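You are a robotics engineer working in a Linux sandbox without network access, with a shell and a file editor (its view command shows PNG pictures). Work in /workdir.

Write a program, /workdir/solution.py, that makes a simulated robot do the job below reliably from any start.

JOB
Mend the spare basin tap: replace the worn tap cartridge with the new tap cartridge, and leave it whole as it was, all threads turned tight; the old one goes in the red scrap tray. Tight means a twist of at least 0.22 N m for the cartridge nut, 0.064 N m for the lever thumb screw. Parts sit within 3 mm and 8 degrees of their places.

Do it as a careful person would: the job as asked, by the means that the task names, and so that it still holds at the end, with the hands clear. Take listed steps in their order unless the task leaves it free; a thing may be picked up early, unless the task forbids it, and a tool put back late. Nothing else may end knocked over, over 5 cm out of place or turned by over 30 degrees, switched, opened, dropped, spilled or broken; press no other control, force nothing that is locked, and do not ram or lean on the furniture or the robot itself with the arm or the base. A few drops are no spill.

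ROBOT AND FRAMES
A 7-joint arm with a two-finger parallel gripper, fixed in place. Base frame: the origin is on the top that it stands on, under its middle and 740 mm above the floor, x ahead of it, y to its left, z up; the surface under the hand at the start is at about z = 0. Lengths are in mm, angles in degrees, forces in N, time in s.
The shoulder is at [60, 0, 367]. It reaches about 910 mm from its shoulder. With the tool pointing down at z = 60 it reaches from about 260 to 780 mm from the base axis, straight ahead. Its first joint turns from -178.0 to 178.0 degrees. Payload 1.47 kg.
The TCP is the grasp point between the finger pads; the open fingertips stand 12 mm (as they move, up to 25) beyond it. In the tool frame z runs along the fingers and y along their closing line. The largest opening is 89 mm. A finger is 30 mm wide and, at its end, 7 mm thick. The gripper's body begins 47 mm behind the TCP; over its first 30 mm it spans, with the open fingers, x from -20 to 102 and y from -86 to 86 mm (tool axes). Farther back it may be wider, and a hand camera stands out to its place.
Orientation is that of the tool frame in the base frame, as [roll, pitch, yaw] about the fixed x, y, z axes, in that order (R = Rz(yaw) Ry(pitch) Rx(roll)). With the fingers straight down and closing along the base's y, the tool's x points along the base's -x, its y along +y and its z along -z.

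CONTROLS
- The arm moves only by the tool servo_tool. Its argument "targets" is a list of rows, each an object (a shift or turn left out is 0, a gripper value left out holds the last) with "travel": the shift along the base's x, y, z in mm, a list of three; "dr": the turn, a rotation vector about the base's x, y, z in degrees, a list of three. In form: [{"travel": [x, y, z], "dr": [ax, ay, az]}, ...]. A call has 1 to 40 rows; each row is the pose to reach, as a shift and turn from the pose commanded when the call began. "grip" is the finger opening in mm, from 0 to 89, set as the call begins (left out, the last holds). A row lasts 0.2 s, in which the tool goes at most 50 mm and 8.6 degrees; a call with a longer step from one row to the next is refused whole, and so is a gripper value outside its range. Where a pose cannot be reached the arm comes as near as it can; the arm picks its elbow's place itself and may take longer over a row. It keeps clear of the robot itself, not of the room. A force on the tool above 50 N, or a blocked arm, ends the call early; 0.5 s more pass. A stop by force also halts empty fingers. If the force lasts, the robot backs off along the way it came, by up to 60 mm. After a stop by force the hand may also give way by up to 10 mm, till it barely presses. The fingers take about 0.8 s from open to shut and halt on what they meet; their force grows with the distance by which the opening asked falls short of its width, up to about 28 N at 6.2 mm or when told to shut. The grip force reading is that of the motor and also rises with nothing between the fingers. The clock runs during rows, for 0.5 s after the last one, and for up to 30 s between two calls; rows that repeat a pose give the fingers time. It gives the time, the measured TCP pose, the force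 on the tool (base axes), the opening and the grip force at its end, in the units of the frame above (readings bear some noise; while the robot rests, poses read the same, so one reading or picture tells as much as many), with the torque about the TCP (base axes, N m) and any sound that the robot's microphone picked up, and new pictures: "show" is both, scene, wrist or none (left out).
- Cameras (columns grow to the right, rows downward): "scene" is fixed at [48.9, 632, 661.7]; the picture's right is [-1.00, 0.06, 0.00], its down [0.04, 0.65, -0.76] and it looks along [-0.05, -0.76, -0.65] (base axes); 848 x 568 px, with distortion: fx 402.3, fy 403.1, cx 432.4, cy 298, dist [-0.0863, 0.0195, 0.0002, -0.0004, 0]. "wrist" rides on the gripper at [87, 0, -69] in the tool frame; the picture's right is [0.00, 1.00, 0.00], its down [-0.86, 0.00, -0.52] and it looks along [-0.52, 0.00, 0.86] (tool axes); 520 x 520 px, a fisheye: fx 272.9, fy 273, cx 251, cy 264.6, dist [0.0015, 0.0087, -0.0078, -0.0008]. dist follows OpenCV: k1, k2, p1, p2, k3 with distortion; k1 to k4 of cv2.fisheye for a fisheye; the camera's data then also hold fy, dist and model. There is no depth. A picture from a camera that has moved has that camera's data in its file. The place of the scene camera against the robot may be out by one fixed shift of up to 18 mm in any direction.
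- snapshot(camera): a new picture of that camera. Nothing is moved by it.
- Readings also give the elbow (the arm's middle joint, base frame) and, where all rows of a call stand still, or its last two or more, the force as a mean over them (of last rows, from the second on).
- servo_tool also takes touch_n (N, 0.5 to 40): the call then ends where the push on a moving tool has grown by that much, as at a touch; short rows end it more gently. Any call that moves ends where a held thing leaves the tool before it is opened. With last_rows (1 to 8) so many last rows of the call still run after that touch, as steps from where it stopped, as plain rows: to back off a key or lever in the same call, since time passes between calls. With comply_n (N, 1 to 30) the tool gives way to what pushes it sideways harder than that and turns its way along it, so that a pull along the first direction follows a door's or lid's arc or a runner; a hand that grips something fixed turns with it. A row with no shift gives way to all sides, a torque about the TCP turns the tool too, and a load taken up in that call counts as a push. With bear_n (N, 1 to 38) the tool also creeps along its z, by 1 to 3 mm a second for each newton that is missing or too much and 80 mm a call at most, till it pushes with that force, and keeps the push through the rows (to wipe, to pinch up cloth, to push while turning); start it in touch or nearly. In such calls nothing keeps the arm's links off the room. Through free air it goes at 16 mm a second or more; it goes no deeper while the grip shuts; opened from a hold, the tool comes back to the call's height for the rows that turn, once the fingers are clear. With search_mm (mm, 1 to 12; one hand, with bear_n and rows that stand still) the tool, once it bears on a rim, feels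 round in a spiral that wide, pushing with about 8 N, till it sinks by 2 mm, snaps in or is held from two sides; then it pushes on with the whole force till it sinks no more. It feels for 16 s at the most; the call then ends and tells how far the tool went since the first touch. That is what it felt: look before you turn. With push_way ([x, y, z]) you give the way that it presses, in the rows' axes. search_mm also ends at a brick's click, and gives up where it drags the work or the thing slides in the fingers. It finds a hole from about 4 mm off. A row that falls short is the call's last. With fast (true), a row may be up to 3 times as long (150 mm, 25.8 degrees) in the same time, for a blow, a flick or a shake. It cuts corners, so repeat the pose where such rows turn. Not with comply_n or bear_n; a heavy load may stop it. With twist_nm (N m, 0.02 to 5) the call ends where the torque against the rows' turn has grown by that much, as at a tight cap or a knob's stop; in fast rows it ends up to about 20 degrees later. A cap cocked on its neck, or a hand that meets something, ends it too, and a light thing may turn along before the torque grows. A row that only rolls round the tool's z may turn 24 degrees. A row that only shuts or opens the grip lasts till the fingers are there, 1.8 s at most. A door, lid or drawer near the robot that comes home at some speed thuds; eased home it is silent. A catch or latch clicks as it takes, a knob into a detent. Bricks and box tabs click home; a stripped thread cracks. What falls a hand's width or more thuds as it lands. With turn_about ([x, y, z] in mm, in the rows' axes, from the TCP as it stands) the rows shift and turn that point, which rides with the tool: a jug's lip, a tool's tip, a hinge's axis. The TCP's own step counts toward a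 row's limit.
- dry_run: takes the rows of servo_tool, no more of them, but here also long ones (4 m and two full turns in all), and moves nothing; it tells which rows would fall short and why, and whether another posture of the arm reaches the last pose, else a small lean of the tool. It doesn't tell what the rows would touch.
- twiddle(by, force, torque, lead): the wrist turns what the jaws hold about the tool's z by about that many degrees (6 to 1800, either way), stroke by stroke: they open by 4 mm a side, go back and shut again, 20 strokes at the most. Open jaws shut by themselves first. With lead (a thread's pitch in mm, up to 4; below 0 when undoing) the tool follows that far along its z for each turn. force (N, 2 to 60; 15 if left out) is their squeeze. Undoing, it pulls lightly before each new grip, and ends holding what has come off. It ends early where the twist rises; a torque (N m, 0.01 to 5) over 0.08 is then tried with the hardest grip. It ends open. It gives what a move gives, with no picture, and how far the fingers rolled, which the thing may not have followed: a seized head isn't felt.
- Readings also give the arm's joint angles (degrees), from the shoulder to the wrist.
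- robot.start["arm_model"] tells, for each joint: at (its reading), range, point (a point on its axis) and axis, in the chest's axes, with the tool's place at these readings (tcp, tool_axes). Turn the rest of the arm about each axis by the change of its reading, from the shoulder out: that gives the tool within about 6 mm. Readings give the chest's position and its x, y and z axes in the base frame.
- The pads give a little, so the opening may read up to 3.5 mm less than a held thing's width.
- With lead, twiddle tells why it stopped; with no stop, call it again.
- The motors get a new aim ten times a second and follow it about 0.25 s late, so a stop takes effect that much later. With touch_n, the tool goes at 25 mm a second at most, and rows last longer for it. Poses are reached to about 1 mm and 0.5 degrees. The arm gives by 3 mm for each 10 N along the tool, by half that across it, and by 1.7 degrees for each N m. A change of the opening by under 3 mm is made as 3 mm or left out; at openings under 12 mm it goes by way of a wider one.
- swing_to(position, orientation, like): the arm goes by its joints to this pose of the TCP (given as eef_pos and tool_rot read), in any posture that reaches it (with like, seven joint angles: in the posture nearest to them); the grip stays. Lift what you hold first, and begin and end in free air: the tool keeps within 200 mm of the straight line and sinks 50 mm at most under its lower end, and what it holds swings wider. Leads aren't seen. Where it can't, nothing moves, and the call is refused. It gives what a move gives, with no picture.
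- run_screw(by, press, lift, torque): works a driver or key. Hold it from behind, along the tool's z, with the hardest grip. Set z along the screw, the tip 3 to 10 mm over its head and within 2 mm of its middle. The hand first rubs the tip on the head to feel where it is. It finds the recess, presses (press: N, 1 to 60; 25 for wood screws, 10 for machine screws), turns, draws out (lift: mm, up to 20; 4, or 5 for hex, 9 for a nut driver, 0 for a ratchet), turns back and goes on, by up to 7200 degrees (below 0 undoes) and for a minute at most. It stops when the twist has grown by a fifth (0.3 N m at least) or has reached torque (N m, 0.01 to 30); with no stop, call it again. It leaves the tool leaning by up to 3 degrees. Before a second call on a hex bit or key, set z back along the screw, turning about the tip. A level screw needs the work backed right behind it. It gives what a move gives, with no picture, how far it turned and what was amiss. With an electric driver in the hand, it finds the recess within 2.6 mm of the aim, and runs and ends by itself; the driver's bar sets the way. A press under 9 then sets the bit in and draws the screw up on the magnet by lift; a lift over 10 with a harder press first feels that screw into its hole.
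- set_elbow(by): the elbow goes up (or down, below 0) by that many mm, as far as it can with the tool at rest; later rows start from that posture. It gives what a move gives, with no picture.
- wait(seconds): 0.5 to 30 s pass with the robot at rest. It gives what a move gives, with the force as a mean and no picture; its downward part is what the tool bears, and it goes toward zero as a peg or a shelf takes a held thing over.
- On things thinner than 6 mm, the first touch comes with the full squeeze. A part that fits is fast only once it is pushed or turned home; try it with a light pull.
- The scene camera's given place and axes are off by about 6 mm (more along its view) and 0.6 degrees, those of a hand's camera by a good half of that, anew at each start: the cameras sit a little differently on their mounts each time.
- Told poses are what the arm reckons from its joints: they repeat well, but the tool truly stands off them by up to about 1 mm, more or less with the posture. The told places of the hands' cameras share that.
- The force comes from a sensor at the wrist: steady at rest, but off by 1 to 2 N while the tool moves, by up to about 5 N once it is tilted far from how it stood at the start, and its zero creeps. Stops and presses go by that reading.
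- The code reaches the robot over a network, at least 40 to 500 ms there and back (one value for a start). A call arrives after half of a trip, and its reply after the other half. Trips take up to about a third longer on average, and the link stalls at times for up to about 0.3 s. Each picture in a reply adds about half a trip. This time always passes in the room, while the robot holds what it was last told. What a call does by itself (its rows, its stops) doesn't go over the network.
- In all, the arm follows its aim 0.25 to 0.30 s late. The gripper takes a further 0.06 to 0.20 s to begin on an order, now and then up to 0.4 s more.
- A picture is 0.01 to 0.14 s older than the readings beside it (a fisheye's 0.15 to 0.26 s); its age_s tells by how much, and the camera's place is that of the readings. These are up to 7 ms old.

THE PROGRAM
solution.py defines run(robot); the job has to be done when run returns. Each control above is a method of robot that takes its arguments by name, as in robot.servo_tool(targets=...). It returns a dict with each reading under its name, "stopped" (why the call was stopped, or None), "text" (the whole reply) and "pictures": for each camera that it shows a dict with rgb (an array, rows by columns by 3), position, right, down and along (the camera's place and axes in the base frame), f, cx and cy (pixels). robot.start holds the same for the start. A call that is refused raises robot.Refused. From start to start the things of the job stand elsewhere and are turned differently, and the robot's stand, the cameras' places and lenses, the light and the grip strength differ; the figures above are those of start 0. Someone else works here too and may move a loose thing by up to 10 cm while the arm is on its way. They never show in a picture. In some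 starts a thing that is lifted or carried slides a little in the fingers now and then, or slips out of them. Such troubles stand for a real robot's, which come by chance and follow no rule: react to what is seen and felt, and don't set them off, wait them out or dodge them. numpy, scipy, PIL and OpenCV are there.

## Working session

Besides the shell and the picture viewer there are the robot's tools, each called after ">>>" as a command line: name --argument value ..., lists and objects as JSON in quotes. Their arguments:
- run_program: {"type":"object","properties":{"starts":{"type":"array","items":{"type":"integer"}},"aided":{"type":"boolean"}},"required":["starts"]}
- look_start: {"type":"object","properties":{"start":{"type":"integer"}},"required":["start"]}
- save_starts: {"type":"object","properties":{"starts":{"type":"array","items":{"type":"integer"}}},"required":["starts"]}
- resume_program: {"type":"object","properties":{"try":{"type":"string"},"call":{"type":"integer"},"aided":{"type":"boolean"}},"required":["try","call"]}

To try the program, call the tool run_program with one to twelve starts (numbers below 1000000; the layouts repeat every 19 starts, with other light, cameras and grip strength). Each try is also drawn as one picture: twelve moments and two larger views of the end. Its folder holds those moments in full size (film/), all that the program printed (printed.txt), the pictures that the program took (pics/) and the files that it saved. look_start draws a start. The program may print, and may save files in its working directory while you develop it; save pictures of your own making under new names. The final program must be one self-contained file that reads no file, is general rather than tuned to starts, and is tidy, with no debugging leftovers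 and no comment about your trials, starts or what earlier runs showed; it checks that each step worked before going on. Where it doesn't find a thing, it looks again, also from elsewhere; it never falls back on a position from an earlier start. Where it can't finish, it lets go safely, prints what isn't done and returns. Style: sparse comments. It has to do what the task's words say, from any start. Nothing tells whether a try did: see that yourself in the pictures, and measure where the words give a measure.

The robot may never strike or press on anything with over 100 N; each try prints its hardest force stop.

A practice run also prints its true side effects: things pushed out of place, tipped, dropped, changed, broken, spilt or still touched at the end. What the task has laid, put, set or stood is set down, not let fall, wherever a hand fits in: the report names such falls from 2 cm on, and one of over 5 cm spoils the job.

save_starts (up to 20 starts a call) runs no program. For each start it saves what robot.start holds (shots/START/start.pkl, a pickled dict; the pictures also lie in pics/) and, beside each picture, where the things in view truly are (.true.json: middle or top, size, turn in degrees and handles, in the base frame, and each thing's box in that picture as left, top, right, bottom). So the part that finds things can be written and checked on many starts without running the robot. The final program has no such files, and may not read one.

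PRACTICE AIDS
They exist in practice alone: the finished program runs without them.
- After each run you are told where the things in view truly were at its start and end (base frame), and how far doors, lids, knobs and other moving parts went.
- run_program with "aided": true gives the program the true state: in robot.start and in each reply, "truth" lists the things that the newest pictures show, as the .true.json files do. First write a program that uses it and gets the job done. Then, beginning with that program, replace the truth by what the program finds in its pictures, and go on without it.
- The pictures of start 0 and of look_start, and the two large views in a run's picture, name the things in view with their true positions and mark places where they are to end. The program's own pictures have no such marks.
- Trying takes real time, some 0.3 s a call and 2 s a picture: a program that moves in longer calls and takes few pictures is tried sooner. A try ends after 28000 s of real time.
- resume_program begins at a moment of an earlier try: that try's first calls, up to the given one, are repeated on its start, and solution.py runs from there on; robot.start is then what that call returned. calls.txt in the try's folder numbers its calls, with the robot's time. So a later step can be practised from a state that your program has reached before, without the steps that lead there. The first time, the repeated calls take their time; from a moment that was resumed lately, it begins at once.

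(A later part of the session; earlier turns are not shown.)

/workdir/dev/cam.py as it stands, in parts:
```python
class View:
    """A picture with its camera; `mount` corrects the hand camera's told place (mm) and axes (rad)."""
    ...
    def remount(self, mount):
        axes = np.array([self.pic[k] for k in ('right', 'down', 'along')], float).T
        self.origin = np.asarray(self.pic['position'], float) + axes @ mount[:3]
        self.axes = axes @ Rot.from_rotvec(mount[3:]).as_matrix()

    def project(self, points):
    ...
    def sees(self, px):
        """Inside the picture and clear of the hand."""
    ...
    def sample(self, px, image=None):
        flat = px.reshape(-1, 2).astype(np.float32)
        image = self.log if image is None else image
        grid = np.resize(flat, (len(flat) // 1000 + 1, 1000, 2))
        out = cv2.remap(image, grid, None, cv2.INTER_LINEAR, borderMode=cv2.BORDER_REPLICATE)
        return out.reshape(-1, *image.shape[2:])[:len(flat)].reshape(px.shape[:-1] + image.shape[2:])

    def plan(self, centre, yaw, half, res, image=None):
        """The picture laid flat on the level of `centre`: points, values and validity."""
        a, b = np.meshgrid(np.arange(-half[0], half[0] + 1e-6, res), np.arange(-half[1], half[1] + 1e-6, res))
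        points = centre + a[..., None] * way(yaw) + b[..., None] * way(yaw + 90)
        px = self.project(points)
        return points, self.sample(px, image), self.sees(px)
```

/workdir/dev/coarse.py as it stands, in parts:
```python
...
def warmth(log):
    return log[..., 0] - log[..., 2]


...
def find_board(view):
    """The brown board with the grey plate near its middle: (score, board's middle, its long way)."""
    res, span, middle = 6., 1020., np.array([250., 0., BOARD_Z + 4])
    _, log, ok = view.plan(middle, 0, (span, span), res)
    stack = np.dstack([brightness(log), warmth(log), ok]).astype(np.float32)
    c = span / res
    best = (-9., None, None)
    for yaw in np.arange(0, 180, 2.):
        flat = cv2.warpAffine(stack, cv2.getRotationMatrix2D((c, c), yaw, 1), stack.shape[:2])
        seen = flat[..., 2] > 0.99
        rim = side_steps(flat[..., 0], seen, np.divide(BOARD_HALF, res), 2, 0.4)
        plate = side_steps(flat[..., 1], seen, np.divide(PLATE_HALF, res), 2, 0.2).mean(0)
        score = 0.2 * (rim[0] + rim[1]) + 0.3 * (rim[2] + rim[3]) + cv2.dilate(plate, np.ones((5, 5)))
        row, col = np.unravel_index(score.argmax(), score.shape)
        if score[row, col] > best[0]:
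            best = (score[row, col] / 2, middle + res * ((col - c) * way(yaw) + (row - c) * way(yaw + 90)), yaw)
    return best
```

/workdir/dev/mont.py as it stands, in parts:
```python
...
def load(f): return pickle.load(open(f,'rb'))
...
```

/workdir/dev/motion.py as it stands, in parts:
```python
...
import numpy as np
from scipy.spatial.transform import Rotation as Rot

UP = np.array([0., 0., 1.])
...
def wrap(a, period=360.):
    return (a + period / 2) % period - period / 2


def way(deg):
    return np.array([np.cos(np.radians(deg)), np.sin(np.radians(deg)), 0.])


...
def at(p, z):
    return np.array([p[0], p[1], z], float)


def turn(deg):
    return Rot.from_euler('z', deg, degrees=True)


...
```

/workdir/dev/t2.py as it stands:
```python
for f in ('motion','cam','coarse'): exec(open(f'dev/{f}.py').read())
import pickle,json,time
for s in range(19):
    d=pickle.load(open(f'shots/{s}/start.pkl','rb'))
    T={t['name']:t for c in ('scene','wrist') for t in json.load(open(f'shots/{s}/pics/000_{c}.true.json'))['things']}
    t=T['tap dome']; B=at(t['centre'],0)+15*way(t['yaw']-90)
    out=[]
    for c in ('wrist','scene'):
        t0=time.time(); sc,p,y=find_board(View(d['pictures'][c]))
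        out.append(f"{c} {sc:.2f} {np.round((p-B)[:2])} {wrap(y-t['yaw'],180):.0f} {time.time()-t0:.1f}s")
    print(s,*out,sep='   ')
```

```bash
cd /workdir; python3 - <<'EOF'
s=open('dev/coarse.py').read()
s=s.replace("score = 0.2 * (rim[0] + rim[1]) + 0.3 * (rim[2] + rim[3]) + cv2.dilate(plate, np.ones((5, 5)))","score = 0.1 * (rim[0] + rim[1]) + 0.15 * (rim[2] + rim[3]) + 0.5 * cv2.dilate(plate, np.ones((5, 5)))").replace("score[row, col] / 2,","score[row, col],")
open('dev/coarse.py','w').write(s)
EOF
python3 dev/t2.py
```

```text
0   wrist 0.67 [-2. -2.] -1 0.3s   scene 0.67 [ -1. -14.] 1 0.3s
1   wrist 0.61 [-8.  3.] -1 0.3s   scene 0.51 [10. 20.] 1 0.3s
2   wrist 0.63 [-18.   5.] 1 0.3s   scene 0.72 [ 12. -23.] -1 0.3s
3   wrist 0.74 [ 2. -3.] 1 0.3s   scene 0.75 [-5.  9.] -1 0.3s
4   wrist 0.71 [-2.  1.] -1 0.3s   scene 0.55 [21. 13.] 1 0.3s
5   wrist 0.67 [-10.  -2.] -1 0.3s   scene 0.60 [-6.  8.] 1 0.3s
6   wrist 0.62 [-21.   0.] 1 0.3s   scene 0.65 [ 7. -8.] -1 0.3s
7   wrist 0.64 [-4.  4.] 1 0.3s   scene 0.69 [-12.  -4.] 1 0.3s
8   wrist 0.58 [ 6. -2.] 0 0.3s   scene 0.77 [ 12. -14.] 0 0.3s
9   wrist 0.67 [-9.  2.] -1 0.3s   scene 0.62 [ 13. -11.] 1 0.3s
10   wrist 0.62 [-5. -3.] 1 0.3s   scene 0.64 [-23.  14.] 1 0.3s
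11   wrist 0.55 [1. 7.] 1 0.3s   scene 0.69 [ 5. 20.] 1 0.3s
12   wrist 0.66 [ 0. -2.] 0 0.3s   scene 0.61 [ 0. 20.] 2 0.3s
13   wrist 0.73 [-7.  5.] 1 0.3s   scene 0.68 [ 27. -11.] 1 0.3s
14   wrist 0.53 [-9. 13.] 1 0.3s   scene 0.70 [23.  4.] -3 0.3s
15   wrist 0.66 [-2.  5.] 1 0.3s   scene 0.63 [ 19. -16.] 1 0.3s
16   wrist 0.59 [-2. -1.] 1 0.3s   scene 0.66 [10. 12.] 1 0.3s
17   wrist 0.57 [  1. -20.] -3 0.3s   scene 0.67 [ 3. -9.] 1 0.3s
18   wrist 0.72 [-6. -2.] 0 0.3s   scene 0.61 [-12.  16.] 0 0.3s
```

```bash
cd /workdir; cat > dev/plate.py <<'EOF'


def plate_edges(view, middle, front, reach):
    """Edge points of the plate near a guess: their places on the plate, pixels and normals in the picture."""
    along, across = np.linspace(-78, 78, 27), np.linspace(-58, 58, 21)
    local = np.array([(sign * PLATE_HALF[1], a, sign, 0) for sign in (1, -1) for a in along] +
                     [(a, sign * PLATE_HALF[0], 0, sign) for sign in (1, -1) for a in across])
    axes = np.array([way(front), way(front + 90)])
    points, normals = at(middle, 0) + local[:, :2] @ axes, local[:, 2:] @ axes
    points[:, 2] = np.where(((view.origin - points) * normals).sum(1) > 0, BOARD_Z, PLATE_Z)
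    steps = np.arange(-reach - 3, reach + 3.01, 0.25)
    px = view.project(points[:, None] + steps[:, None] * normals[:, None])
    profile = np.mean([warmth(view.sample(px + d)) for d in ((0, 0), (1, 0), (-1, 0), (0, 1), (0, -1))], 0)
    rise = gaussian_filter1d(profile, 5, axis=1, order=1, mode='nearest')[:, 12:-12]
    k = rise.argmax(1) + 12
    rows = np.arange(len(k))
    good = (rise.max(1) > 0.008) & view.sees(px).all(1) & (k > 12) & (k < len(steps) - 13)
    tangent = view.project(points + np.cross(UP, normals)) - view.project(points)
    normal = tangent[:, ::-1] * (1, -1) / np.linalg.norm(tangent, axis=1)[:, None]
    return np.c_[local[:, :2], points[:, 2]][good], px[rows, k][good], normal[good]


def fit_plate(views, middle, front, mount=None):
    """The plate's middle and front, the share of its outline seen, and the mount (fitted unless given)."""
    scale = np.array([2., 2., 2., .004, .004, .004])
    x = np.r_[middle[:2], front, np.zeros(6) if mount is None else []]

    def misfit(x):
        out = [x[3:]]
        for view, (local, px, normal) in zip(views, edges):
            view.remount(x[3:] * scale if mount is None else mount)
            out.append(((view.project(at(x, 0) + turn(x[2]).apply(local)) - px) * normal).sum(1))
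        return np.concatenate(out)

    for reach in (14, 8, 4):
        edges = [plate_edges(view, x, x[2], reach) for view in views]
        if sum(len(e[0]) for e in edges) < 20:
            return middle, front, 0., mount
        x = least_squares(misfit, x, loss='cauchy', f_scale=reach / 6).x
    share = (np.abs(misfit(x)[len(x) - 3:]) < 1.5).sum() / (96 * len(views))
    return at(x, 0), x[2], share, x[3:] * scale if mount is None else mount
EOF
sed -i 's/^from scipy.spatial.transform import Rotation as Rot/from scipy.ndimage import gaussian_filter1d\nfrom scipy.optimize import least_squares\nfrom scipy.spatial.transform import Rotation as Rot/' dev/motion.py
cat > dev/t3.py <<'EOF'
for f in ('motion','cam','coarse','plate'): exec(open(f'dev/{f}.py').read())
import pickle,json,time
np.set_printoptions(precision=2,suppress=True)
A=np.array([569,46,0.]); n=way(45)
vs=[View(pickle.load(open(f'runs/004_start4/t{i}.pkl','rb'))['pic']) for i in (1,2,3,4,5,6)]
for v in vs:
    m,f,sh,_=fit_plate([v],A+25*n+[5,3,0],47,np.zeros(6)); print(m-25*n-A,f,sh)
t0=time.time()
m,f,sh,mount=fit_plate(vs,A+25*n+[5,3,0],47); print(m-25*n-A,f,sh,mount[:3],np.degrees(mount[3:]),time.time()-t0)
for v in vs:
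    m,f,sh,_=fit_plate([v],A+25*n+[5,3,0],47,mount); print(m-25*n-A,f,sh)
for f_ in ['007_start4/c','007_start4/e','008_start4/a','008_start4/d','008_start4/f','009_start4/b','009_start4/h','010_start4/hand_screw']:
    v=View(pickle.load(open(f'runs/{f_}.pkl','rb'))['pic'],mount)
    m,f,sh,_=fit_plate([v],A+25*n+[5,3,0],47,mount); print(f_,m-25*n-A,f,sh)
np.save('/tmp/mount4.npy',mount)
C=np.array([468,46,0.])-1.5*way(111)
ims=[]
for f_ in ['004_start4/t1','004_start4/t7','004_start4/t8','009_start4/f','003_start4/l4']:
    v=View(pickle.load(open(f'runs/{f_}.pkl','rb'))['pic'],mount)
    c=v.project(at(C,45)); M=np.array([[5,0,190-5*c[0]],[0,5,230-5*c[1]]])
    im=cv2.warpAffine(v.rgb,M,(380,460),flags=cv2.INTER_CUBIC).clip(0,255).astype(np.uint8)
    im2=im.copy()
    def dr(P):
        q=v.project(np.array(P))*5+M[:,2]; cv2.polylines(im2,[np.int32(q*16)],True,(255,255,0),1,cv2.LINE_AA,4)
    for z in (12,50): dr([at(C,z)+12.5*way(a) for a in range(0,360,10)])
    for z in (50,77): dr([at(C,z)+7.07*way(111+a) for a in range(45,360,90)])
    for z in (20,44): dr([at(C,z)+r*way(111)+w*way(201) for r,w in ((12,-3),(15.5,-3),(15.5,3),(12,3))])
    ims.append(np.vstack([im,im2]))
cv2.imwrite('/tmp/a.png',np.hstack(ims)[...,::-1])
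EOF
python3 dev/t3.py
```

```text
[1.94 3.24 0.  ] 44.75301186787035 0.6145833333333334
[3.63 1.64 0.  ] 45.045615279994486 0.53125
[ 3.05 -0.76  0.  ] 44.84736209383241 0.5625
[ 1.1  -2.16  0.  ] 44.82807815308257 0.84375
[4.92 0.28 0.  ] 44.79108720631695 0.6979166666666666
[3.41 1.29 0.  ] 44.71233479509703 0.8541666666666666
[0.42 0.94 0.  ] 45.046831213399585 0.6579861111111112 [-2.92  0.58 -1.82] [ 0.29  0.14 -0.24] 0.06843113899230957
[0.05 1.02 0.  ] 44.9679819095893 0.6145833333333334
[0.38 1.21 0.  ] 45.27680045844136 0.5520833333333334
[0.3  1.19 0.  ] 45.18529228844272 0.59375
[0.44 0.96 0.  ] 45.08736578293338 0.84375
[ 1.5  -0.06  0.  ] 45.02979106737209 0.7083333333333334
[0.57 0.69 0.  ] 45.034104896306964 0.8854166666666666
007_start4/c [0.58 0.89 0.  ] 45.115964514059115 0.8020833333333334
007_start4/e [0.57 1.11 0.  ] 45.00818709954 0.6458333333333334
008_start4/a [0.66 1.11 0.  ] 45.07262240467412 0.7395833333333334
008_start4/d [0.31 0.48 0.  ] 45.524132404317015 0.7916666666666666
008_start4/f [-0.35  0.55  0.  ] 45.551791785987845 0.8020833333333334
009_start4/b [-0.1   0.48  0.  ] 45.548544600594624 0.8229166666666666
009_start4/h [0.15 0.7  0.  ] 45.48457832143813 0.7916666666666666
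010_start4/hand_screw [0.53 1.18 0.  ] 45.20173643123951 0.8020833333333334
```

View /tmp/a.png

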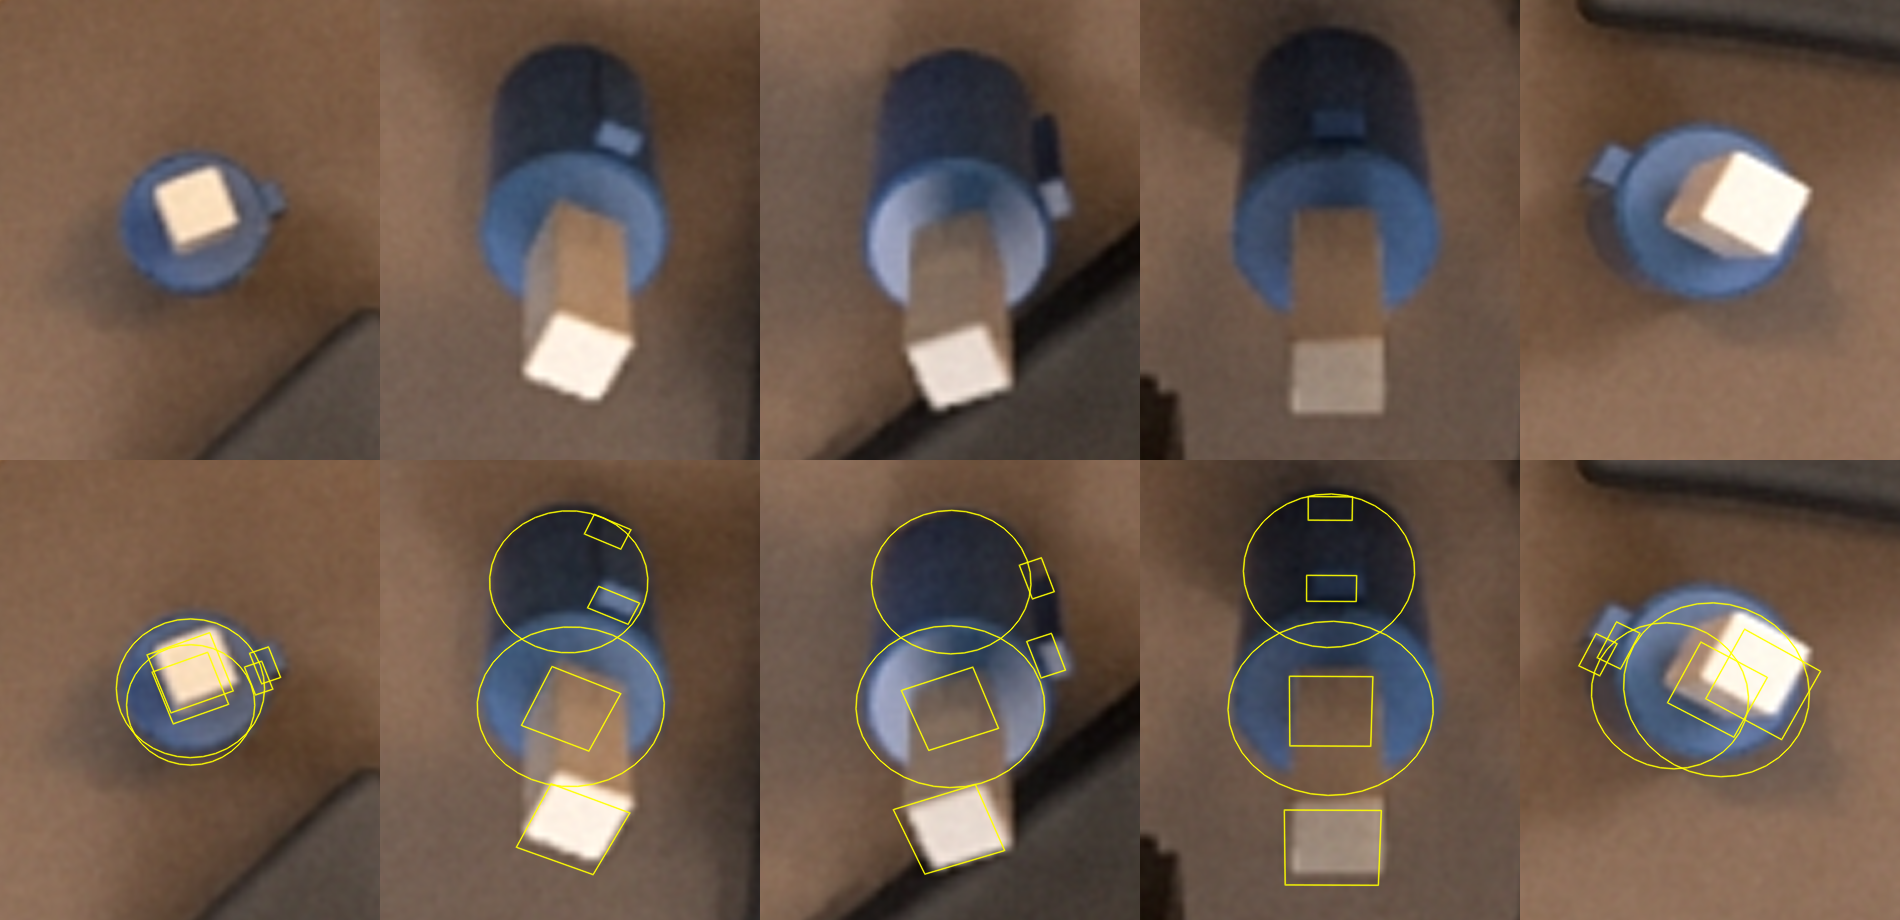

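```bash
cd /workdir; cat > dev/t4.py <<'EOF'
for f in ('motion','cam','coarse','plate'): exec(open(f'dev/{f}.py').read())
import pickle
mount=np.load('/tmp/mount4.npy')
ims=[]
def show(f_,C,circles,extra=(),S=3.5):
    v=View(pickle.load(open(f'runs/{f_}.pkl','rb'))['pic'],mount)
    c=v.project(at(C,30)); M=np.array([[S,0,190-S*c[0]],[0,S,230-S*c[1]]])
    if extra: M[1,2]+=130
    im=cv2.warpAffine(v.rgb,M,(380,460),flags=cv2.INTER_CUBIC).clip(0,255).astype(np.uint8)
    im2=im.copy()
    def dr(P):
        q=v.project(np.array(P))*S+M[:,2]; cv2.polylines(im2,[np.int32(q*16)],True,(0,255,0),1,cv2.LINE_AA,4)
    for r,z in circles: dr([at(C,z)+r*way(a) for a in range(0,360,10)])
    for e in extra: dr(e)
    ims.append(np.vstack([im,im2]))
show('007_start4/b',[604.8,-103.2],[(11,32),(11,18)],S=5)
L=[647.1,-145.4]
show('007_start4/d',L,[(21,33),(21,12),(3.5,33)],[[at(L,z)+r*way(45)+w*way(135) for r,w,z in ((21,-10,30),(84,-10,41.5),(84,10,41.5),(21,10,30))]]+[[at(L,33)+13*way(s)+3*way(a) for a in range(0,360,30)] for s in (135,-45)],S=1.8)
show('008_start4/b',[696.7,-24.4],[(24,12),(24,46),(20,51),(9,51)])
show('008_start4/e',[696.7,-24.4],[(24,12),(24,46),(20,51),(9,51)])
show('008_start4/c',[569,46],[(20.5,112),(20.5,137),(9,137)],S=2.5)
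cv2.imwrite('/tmp/a.png',np.hstack(ims)[...,::-1])
EOF
python3 dev/t4.py
```

```text
(no output)
```

View /tmp/a.png

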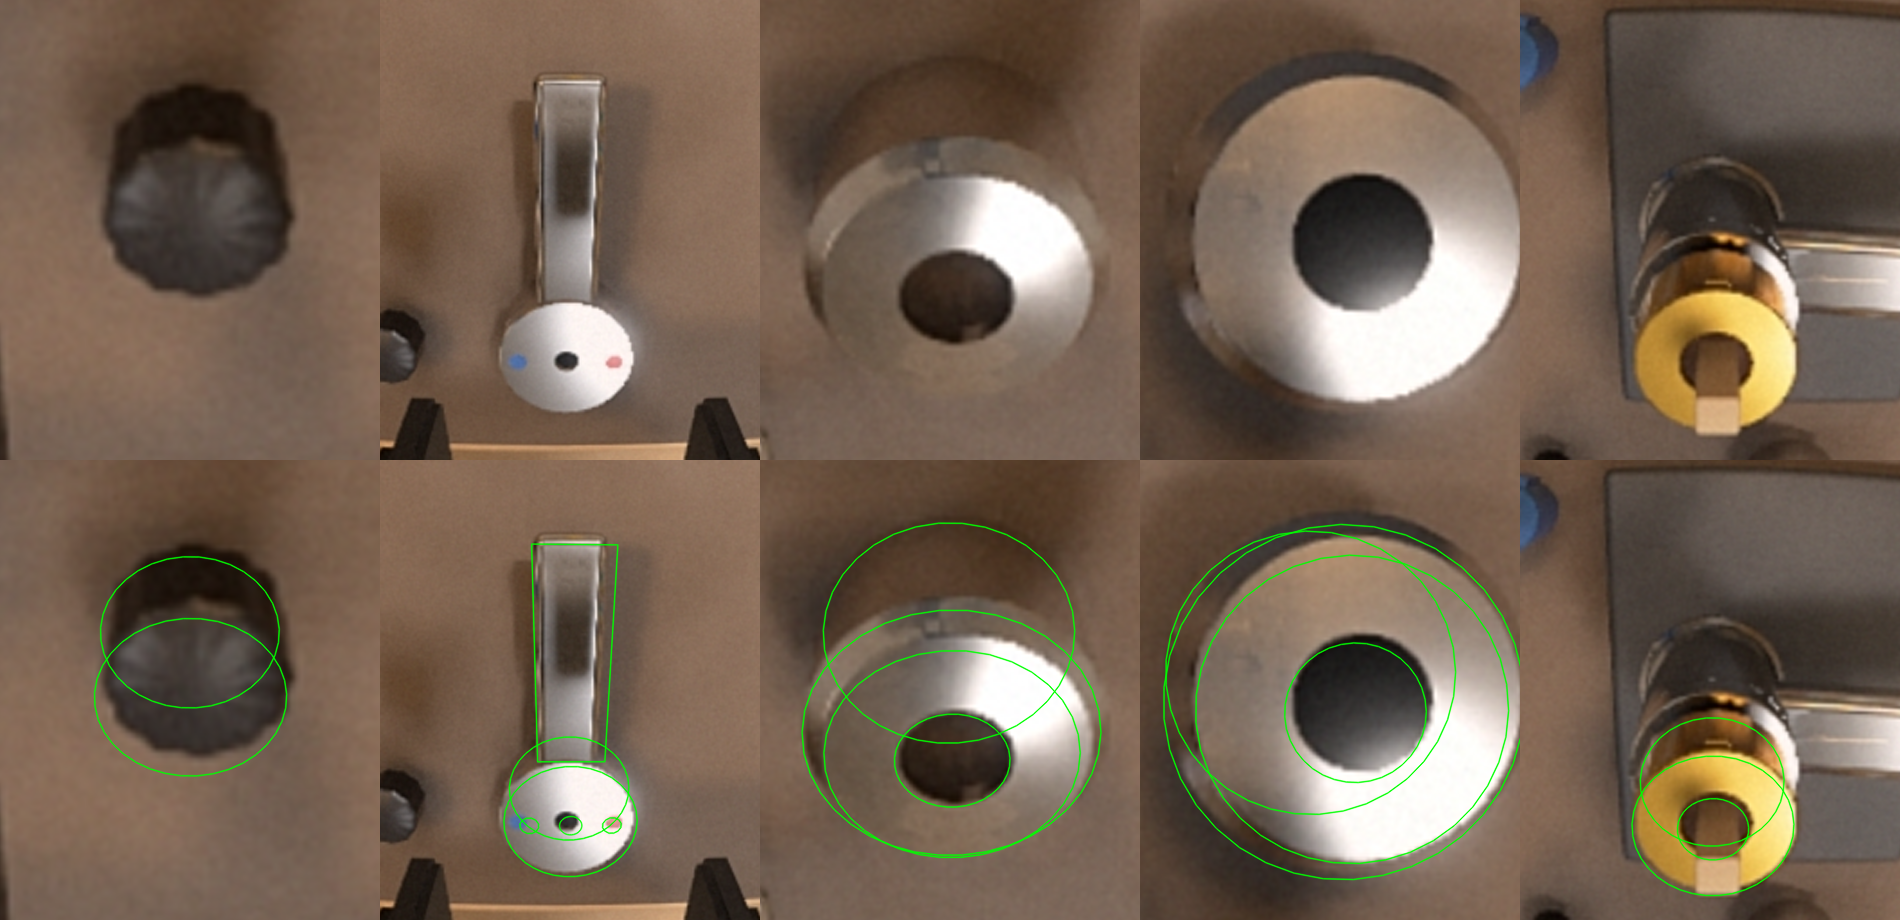

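```bash
cd /workdir; cat > dev/find.py <<'EOF'


def ring(radius, z, n=36, x=0., y=0.):
    """Points of a level circle, each with its outward direction."""
    out = np.array([way(a) for a in np.arange(n) * 360 / n])
    return np.c_[out * radius + (x, y, z), out]


def line(a, b, n, out):
    return np.c_[np.linspace(a, b, n), np.tile(out, (n, 1))]


def box(x, y, z):
    return np.array([(a, b, c) for a in x for b in y for c in z], float)


def drum(radius, low, high):
    return np.vstack([ring(radius, low, 24), ring(radius, high, 24)])[:, :3]


def edge_score(view, outline, places, yaw, gap):
    """How well a part's outline, standing at each of the places, lies on edges of the picture (0 to 1)."""
    points, out = turn(yaw).apply(outline[:, :3]), turn(yaw).apply(outline[:, 3:])
    points = places[:, None] + points
    inner, outer = view.project(points - gap * out), view.project(points + gap * out)
    step = np.linalg.norm(view.sample(outer) - view.sample(inner), axis=-1)
    return (step / (step + 0.35) * view.sees(outer)).mean(1)


def grid(centre, reach, step):
    a = np.arange(-reach, reach + 1e-6, step)
    return centre + np.array([(x, y, 0) for x in a for y in a])


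def fit_outline(view, outline, place, yaw, reach=8., swing=0.):
    """The best place and turn of an outline near a guess, and its score."""
    for step, gap in ((1., 1.2), (0.25, 0.7)):
        places = grid(place, reach, step)
        yaws = yaw + np.arange(-swing, swing + 1e-6, 2 * step)
        scores = np.array([edge_score(view, outline, places, y, gap) for y in yaws])
        i, j = np.unravel_index(scores.argmax(), scores.shape)
        place, yaw, reach, swing = places[j], yaws[i], 1.5, min(swing, 2.)
    return place, yaw, scores.max()


def blueness(log, mat):
    return np.clip((warmth(mat) - warmth(log) - 0.3) / 0.3, 0, 1)


def redness(log, mat):
    return np.clip(((log - mat) @ np.float32([1, -1, 0]) - 0.3) / 0.3, 0, 1)


def blobs(mask, points, res):
    """Points of each patch of a mask, the largest first, with its area."""
    mask = cv2.morphologyEx(mask.astype(np.uint8), cv2.MORPH_OPEN, np.ones((2, 2), np.uint8))
    count, label, stats, _ = cv2.connectedComponentsWithStats(mask)
    order = sorted(range(1, count), key=lambda i: -stats[i, 4])
    return [(points[label == i], stats[i, 4] * res * res) for i in order[:6]]


def cover(view, solid, px):
    """How far a convex solid covers each of the pixels (0 to 1)."""
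    hull = cv2.convexHull(view.project(solid).astype(np.float32))[:, 0].astype(float)
    side = np.roll(hull, -1, 0) - hull
    normal = side[:, ::-1] * (1, -1) / (np.linalg.norm(side, axis=1)[:, None] + 1e-9)
    return np.clip(0.5 - (px @ normal.T - (hull * normal).sum(1)).max(1) / 2.5, 0, 1)


BARREL, RIB, STEM = drum(12.5, 0, 38), box((11, 15.7), (-3, 3), (12, 31)), box((-5, 5), (-5, 5), (38, 65))


def fit_cartridge(views, mats, place):
    """Place and rib direction of the standing blue cartridge, and how well its shape agrees (0 to 1)."""
    data = []
    for view, mat in zip(views, mats):
        x, y, w, h = cv2.boundingRect(view.project(drum(26, 0, 45) + place).astype(np.float32))
        px = np.mgrid[x:x + w, y:y + h].reshape(2, -1).T.astype(float)
        px = px[view.sees(px)]
        data.append((view, px, blueness(view.sample(px), mat)))

    def misfit(x):
        out = []
        for view, px, blue in data:
            barrel, rib, stem = (cover(view, turn(x[2]).apply(s) + at(x, place[2]), px) for s in (BARREL, RIB, STEM))
            out.append(np.maximum(barrel, rib) * (1 - stem) - blue)
        return np.concatenate(out)

    def cost(x):
        return (misfit(x) ** 2).sum()

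    def refine(x):
        return minimize(cost, x, method='Nelder-Mead', options=dict(
            xatol=0.1, fatol=0.1, initial_simplex=x + np.vstack([np.zeros(3), np.diag([2., 2., 10.])]))).x

    x = refine(np.r_[place[:2], 0.])
    x = refine(min((np.r_[x[:2], a] for a in range(0, 360, 10)), key=cost))
    x = min((refine(x + (0, 0, a)) for a in (0, 90, 180, 270)), key=cost)
    return at(x, place[2]), x[2], 1 - cost(x) / (sum((blue ** 2).sum() for _, _, blue in data) + 1)
EOF
sed -i 's/^from scipy.optimize import least_squares/from scipy.optimize import least_squares, minimize/' dev/motion.py
cat > dev/t5.py <<'EOF'
for f in ('motion','cam','coarse','plate','find'): exec(open(f'dev/{f}.py').read())
import pickle,time
np.set_printoptions(precision=2,suppress=True)
mount=np.load('/tmp/mount4.npy')
def V(f_): return View(pickle.load(open(f'runs/{f_}.pkl','rb'))['pic'],mount)
B=np.array([580,57,12.])
def mat(v):
    _,l,ok=v.plan(B,135,(400,140),8); return np.median(l[ok],0)
C=np.array([468,46,12.])-1.5*way(111)
for fs in [['004_start4/t1'],['004_start4/t7'],['004_start4/t8'],['009_start4/f'],['003_start4/l4'],['004_start4/t7','004_start4/t8'],['009_start4/b'],['009_start4/d']]:
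    vs=[V(f) for f in fs]; t0=time.time()
    p,a,q=fit_cartridge(vs,[mat(v) for v in vs],C+[4,-3,0]); print(fs,p-C,round(wrap(a-111),1),round(q,2),round(time.time()-t0,1))
SC=ring(10.7,20)
NUT=np.vstack([ring(20.5,25),ring(9,25,24)])
DOME=np.vstack([ring(21,39),ring(9,39,24)])
LEV=np.vstack([ring(21,21),ring(3.5,21,10),ring(2.6,21,8,y=15),ring(2.6,21,8,y=-15)]+[line((26,8*s,18.5),(80,8*s,28.5),10,(0,s,0)) for s in (1,-1)]+[line((84,-6,29),(84,6,29),4,(1,0,0))])
for f,o,p,sw in [('007_start4/b',SC,[604.8,-103.2,12],0),('007_start4/d',SC,[604.8,-103.2,12],0),('007_start4/d',LEV,[647.1,-145.4,12],10),('008_start4/b',DOME,[696.7,-24.4,12],0),('008_start4/b',NUT,[696.7,-24.4,12],0),('008_start4/e',DOME,[696.7,-24.4,12],0),('008_start4/e',NUT,[733,-90,14],0),('008_start4/c',NUT,[569,46,112],0),('007_start4/e',DOME,[569,46,107],0),('004_start4/t4',LEV,[569,46,147],10),('004_start4/t4',SC,[569,46,162],0),('007_start4/b',SC,[560,-103.2,12],0),('007_start4/b',DOME,[560,-103.2,12],0),('007_start4/b',DOME,[604.8,-103.2,12],0),('007_start4/d',DOME,[647.1,-145.4,12],0)]:
    t0=time.time(); p=np.array(p,float); q,a,s=fit_outline(V(f),o,p,45,swing=sw); print(f,len(o),q-p,a,round(s,2),round(time.time()-t0,2))
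EOF
python3 dev/t5.py
```

```text
['004_start4/t1'] [-1.41  0.64  0.  ] 2.7 0.92 0.3
['004_start4/t7'] [0.08 0.81 0.  ] 179.2 0.95 0.5
['004_start4/t8'] [0.7  0.92 0.  ] -1.8 0.96 0.5
['009_start4/f'] [0.45 0.74 0.  ] 2.1 0.91 0.8
['003_start4/l4'] [1.69 2.22 0.  ] -2.2 0.86 0.4
['004_start4/t7', '004_start4/t8'] [0.29 0.82 0.  ] -3.0 0.95 1.0
['009_start4/b'] [-1.63  1.2   0.  ] -96.8 0.9 0.3
['009_start4/d'] [-2.43  0.85  0.  ] 12.8 0.88 0.4
007_start4/b 36 [-1.25  2.5   0.  ] 45.0 0.7 0.0
007_start4/d 36 [1.5  2.25 0.  ] 45.0 0.69 0.0
007_start4/d 86 [0. 2. 0.] 45.5 0.65 0.03
008_start4/b 60 [-0.25  1.25  0.  ] 45.0 0.57 0.01
008_start4/b 60 [ 7.75 -6.    0.  ] 45.0 0.34 0.0
008_start4/e 60 [-0.5  1.5  0. ] 45.0 0.76 0.0
008_start4/e 60 [1.75 2.   0.  ] 45.0 0.55 0.0
008_start4/c 60 [-0.5   1.25  0.  ] 45.0 0.69 0.0
007_start4/e 60 [-0.25  1.5   0.  ] 45.0 0.49 0.01
004_start4/t4 86 [0.75 2.   0.  ] 46.0 0.59 0.03
004_start4/t4 36 [1.   2.25 0.  ] 45.0 0.74 0.0
007_start4/b 36 [-4.75 -8.25  0.  ] 45.0 0.23 0.0
007_start4/b 60 [-6.25 -1.25  0.  ] 45.0 0.19 0.0
007_start4/b 60 [-8.75  4.5   0.  ] 45.0 0.2 0.0
007_start4/d 60 [5.75 1.25 0.  ] 45.0 0.24 0.0
```

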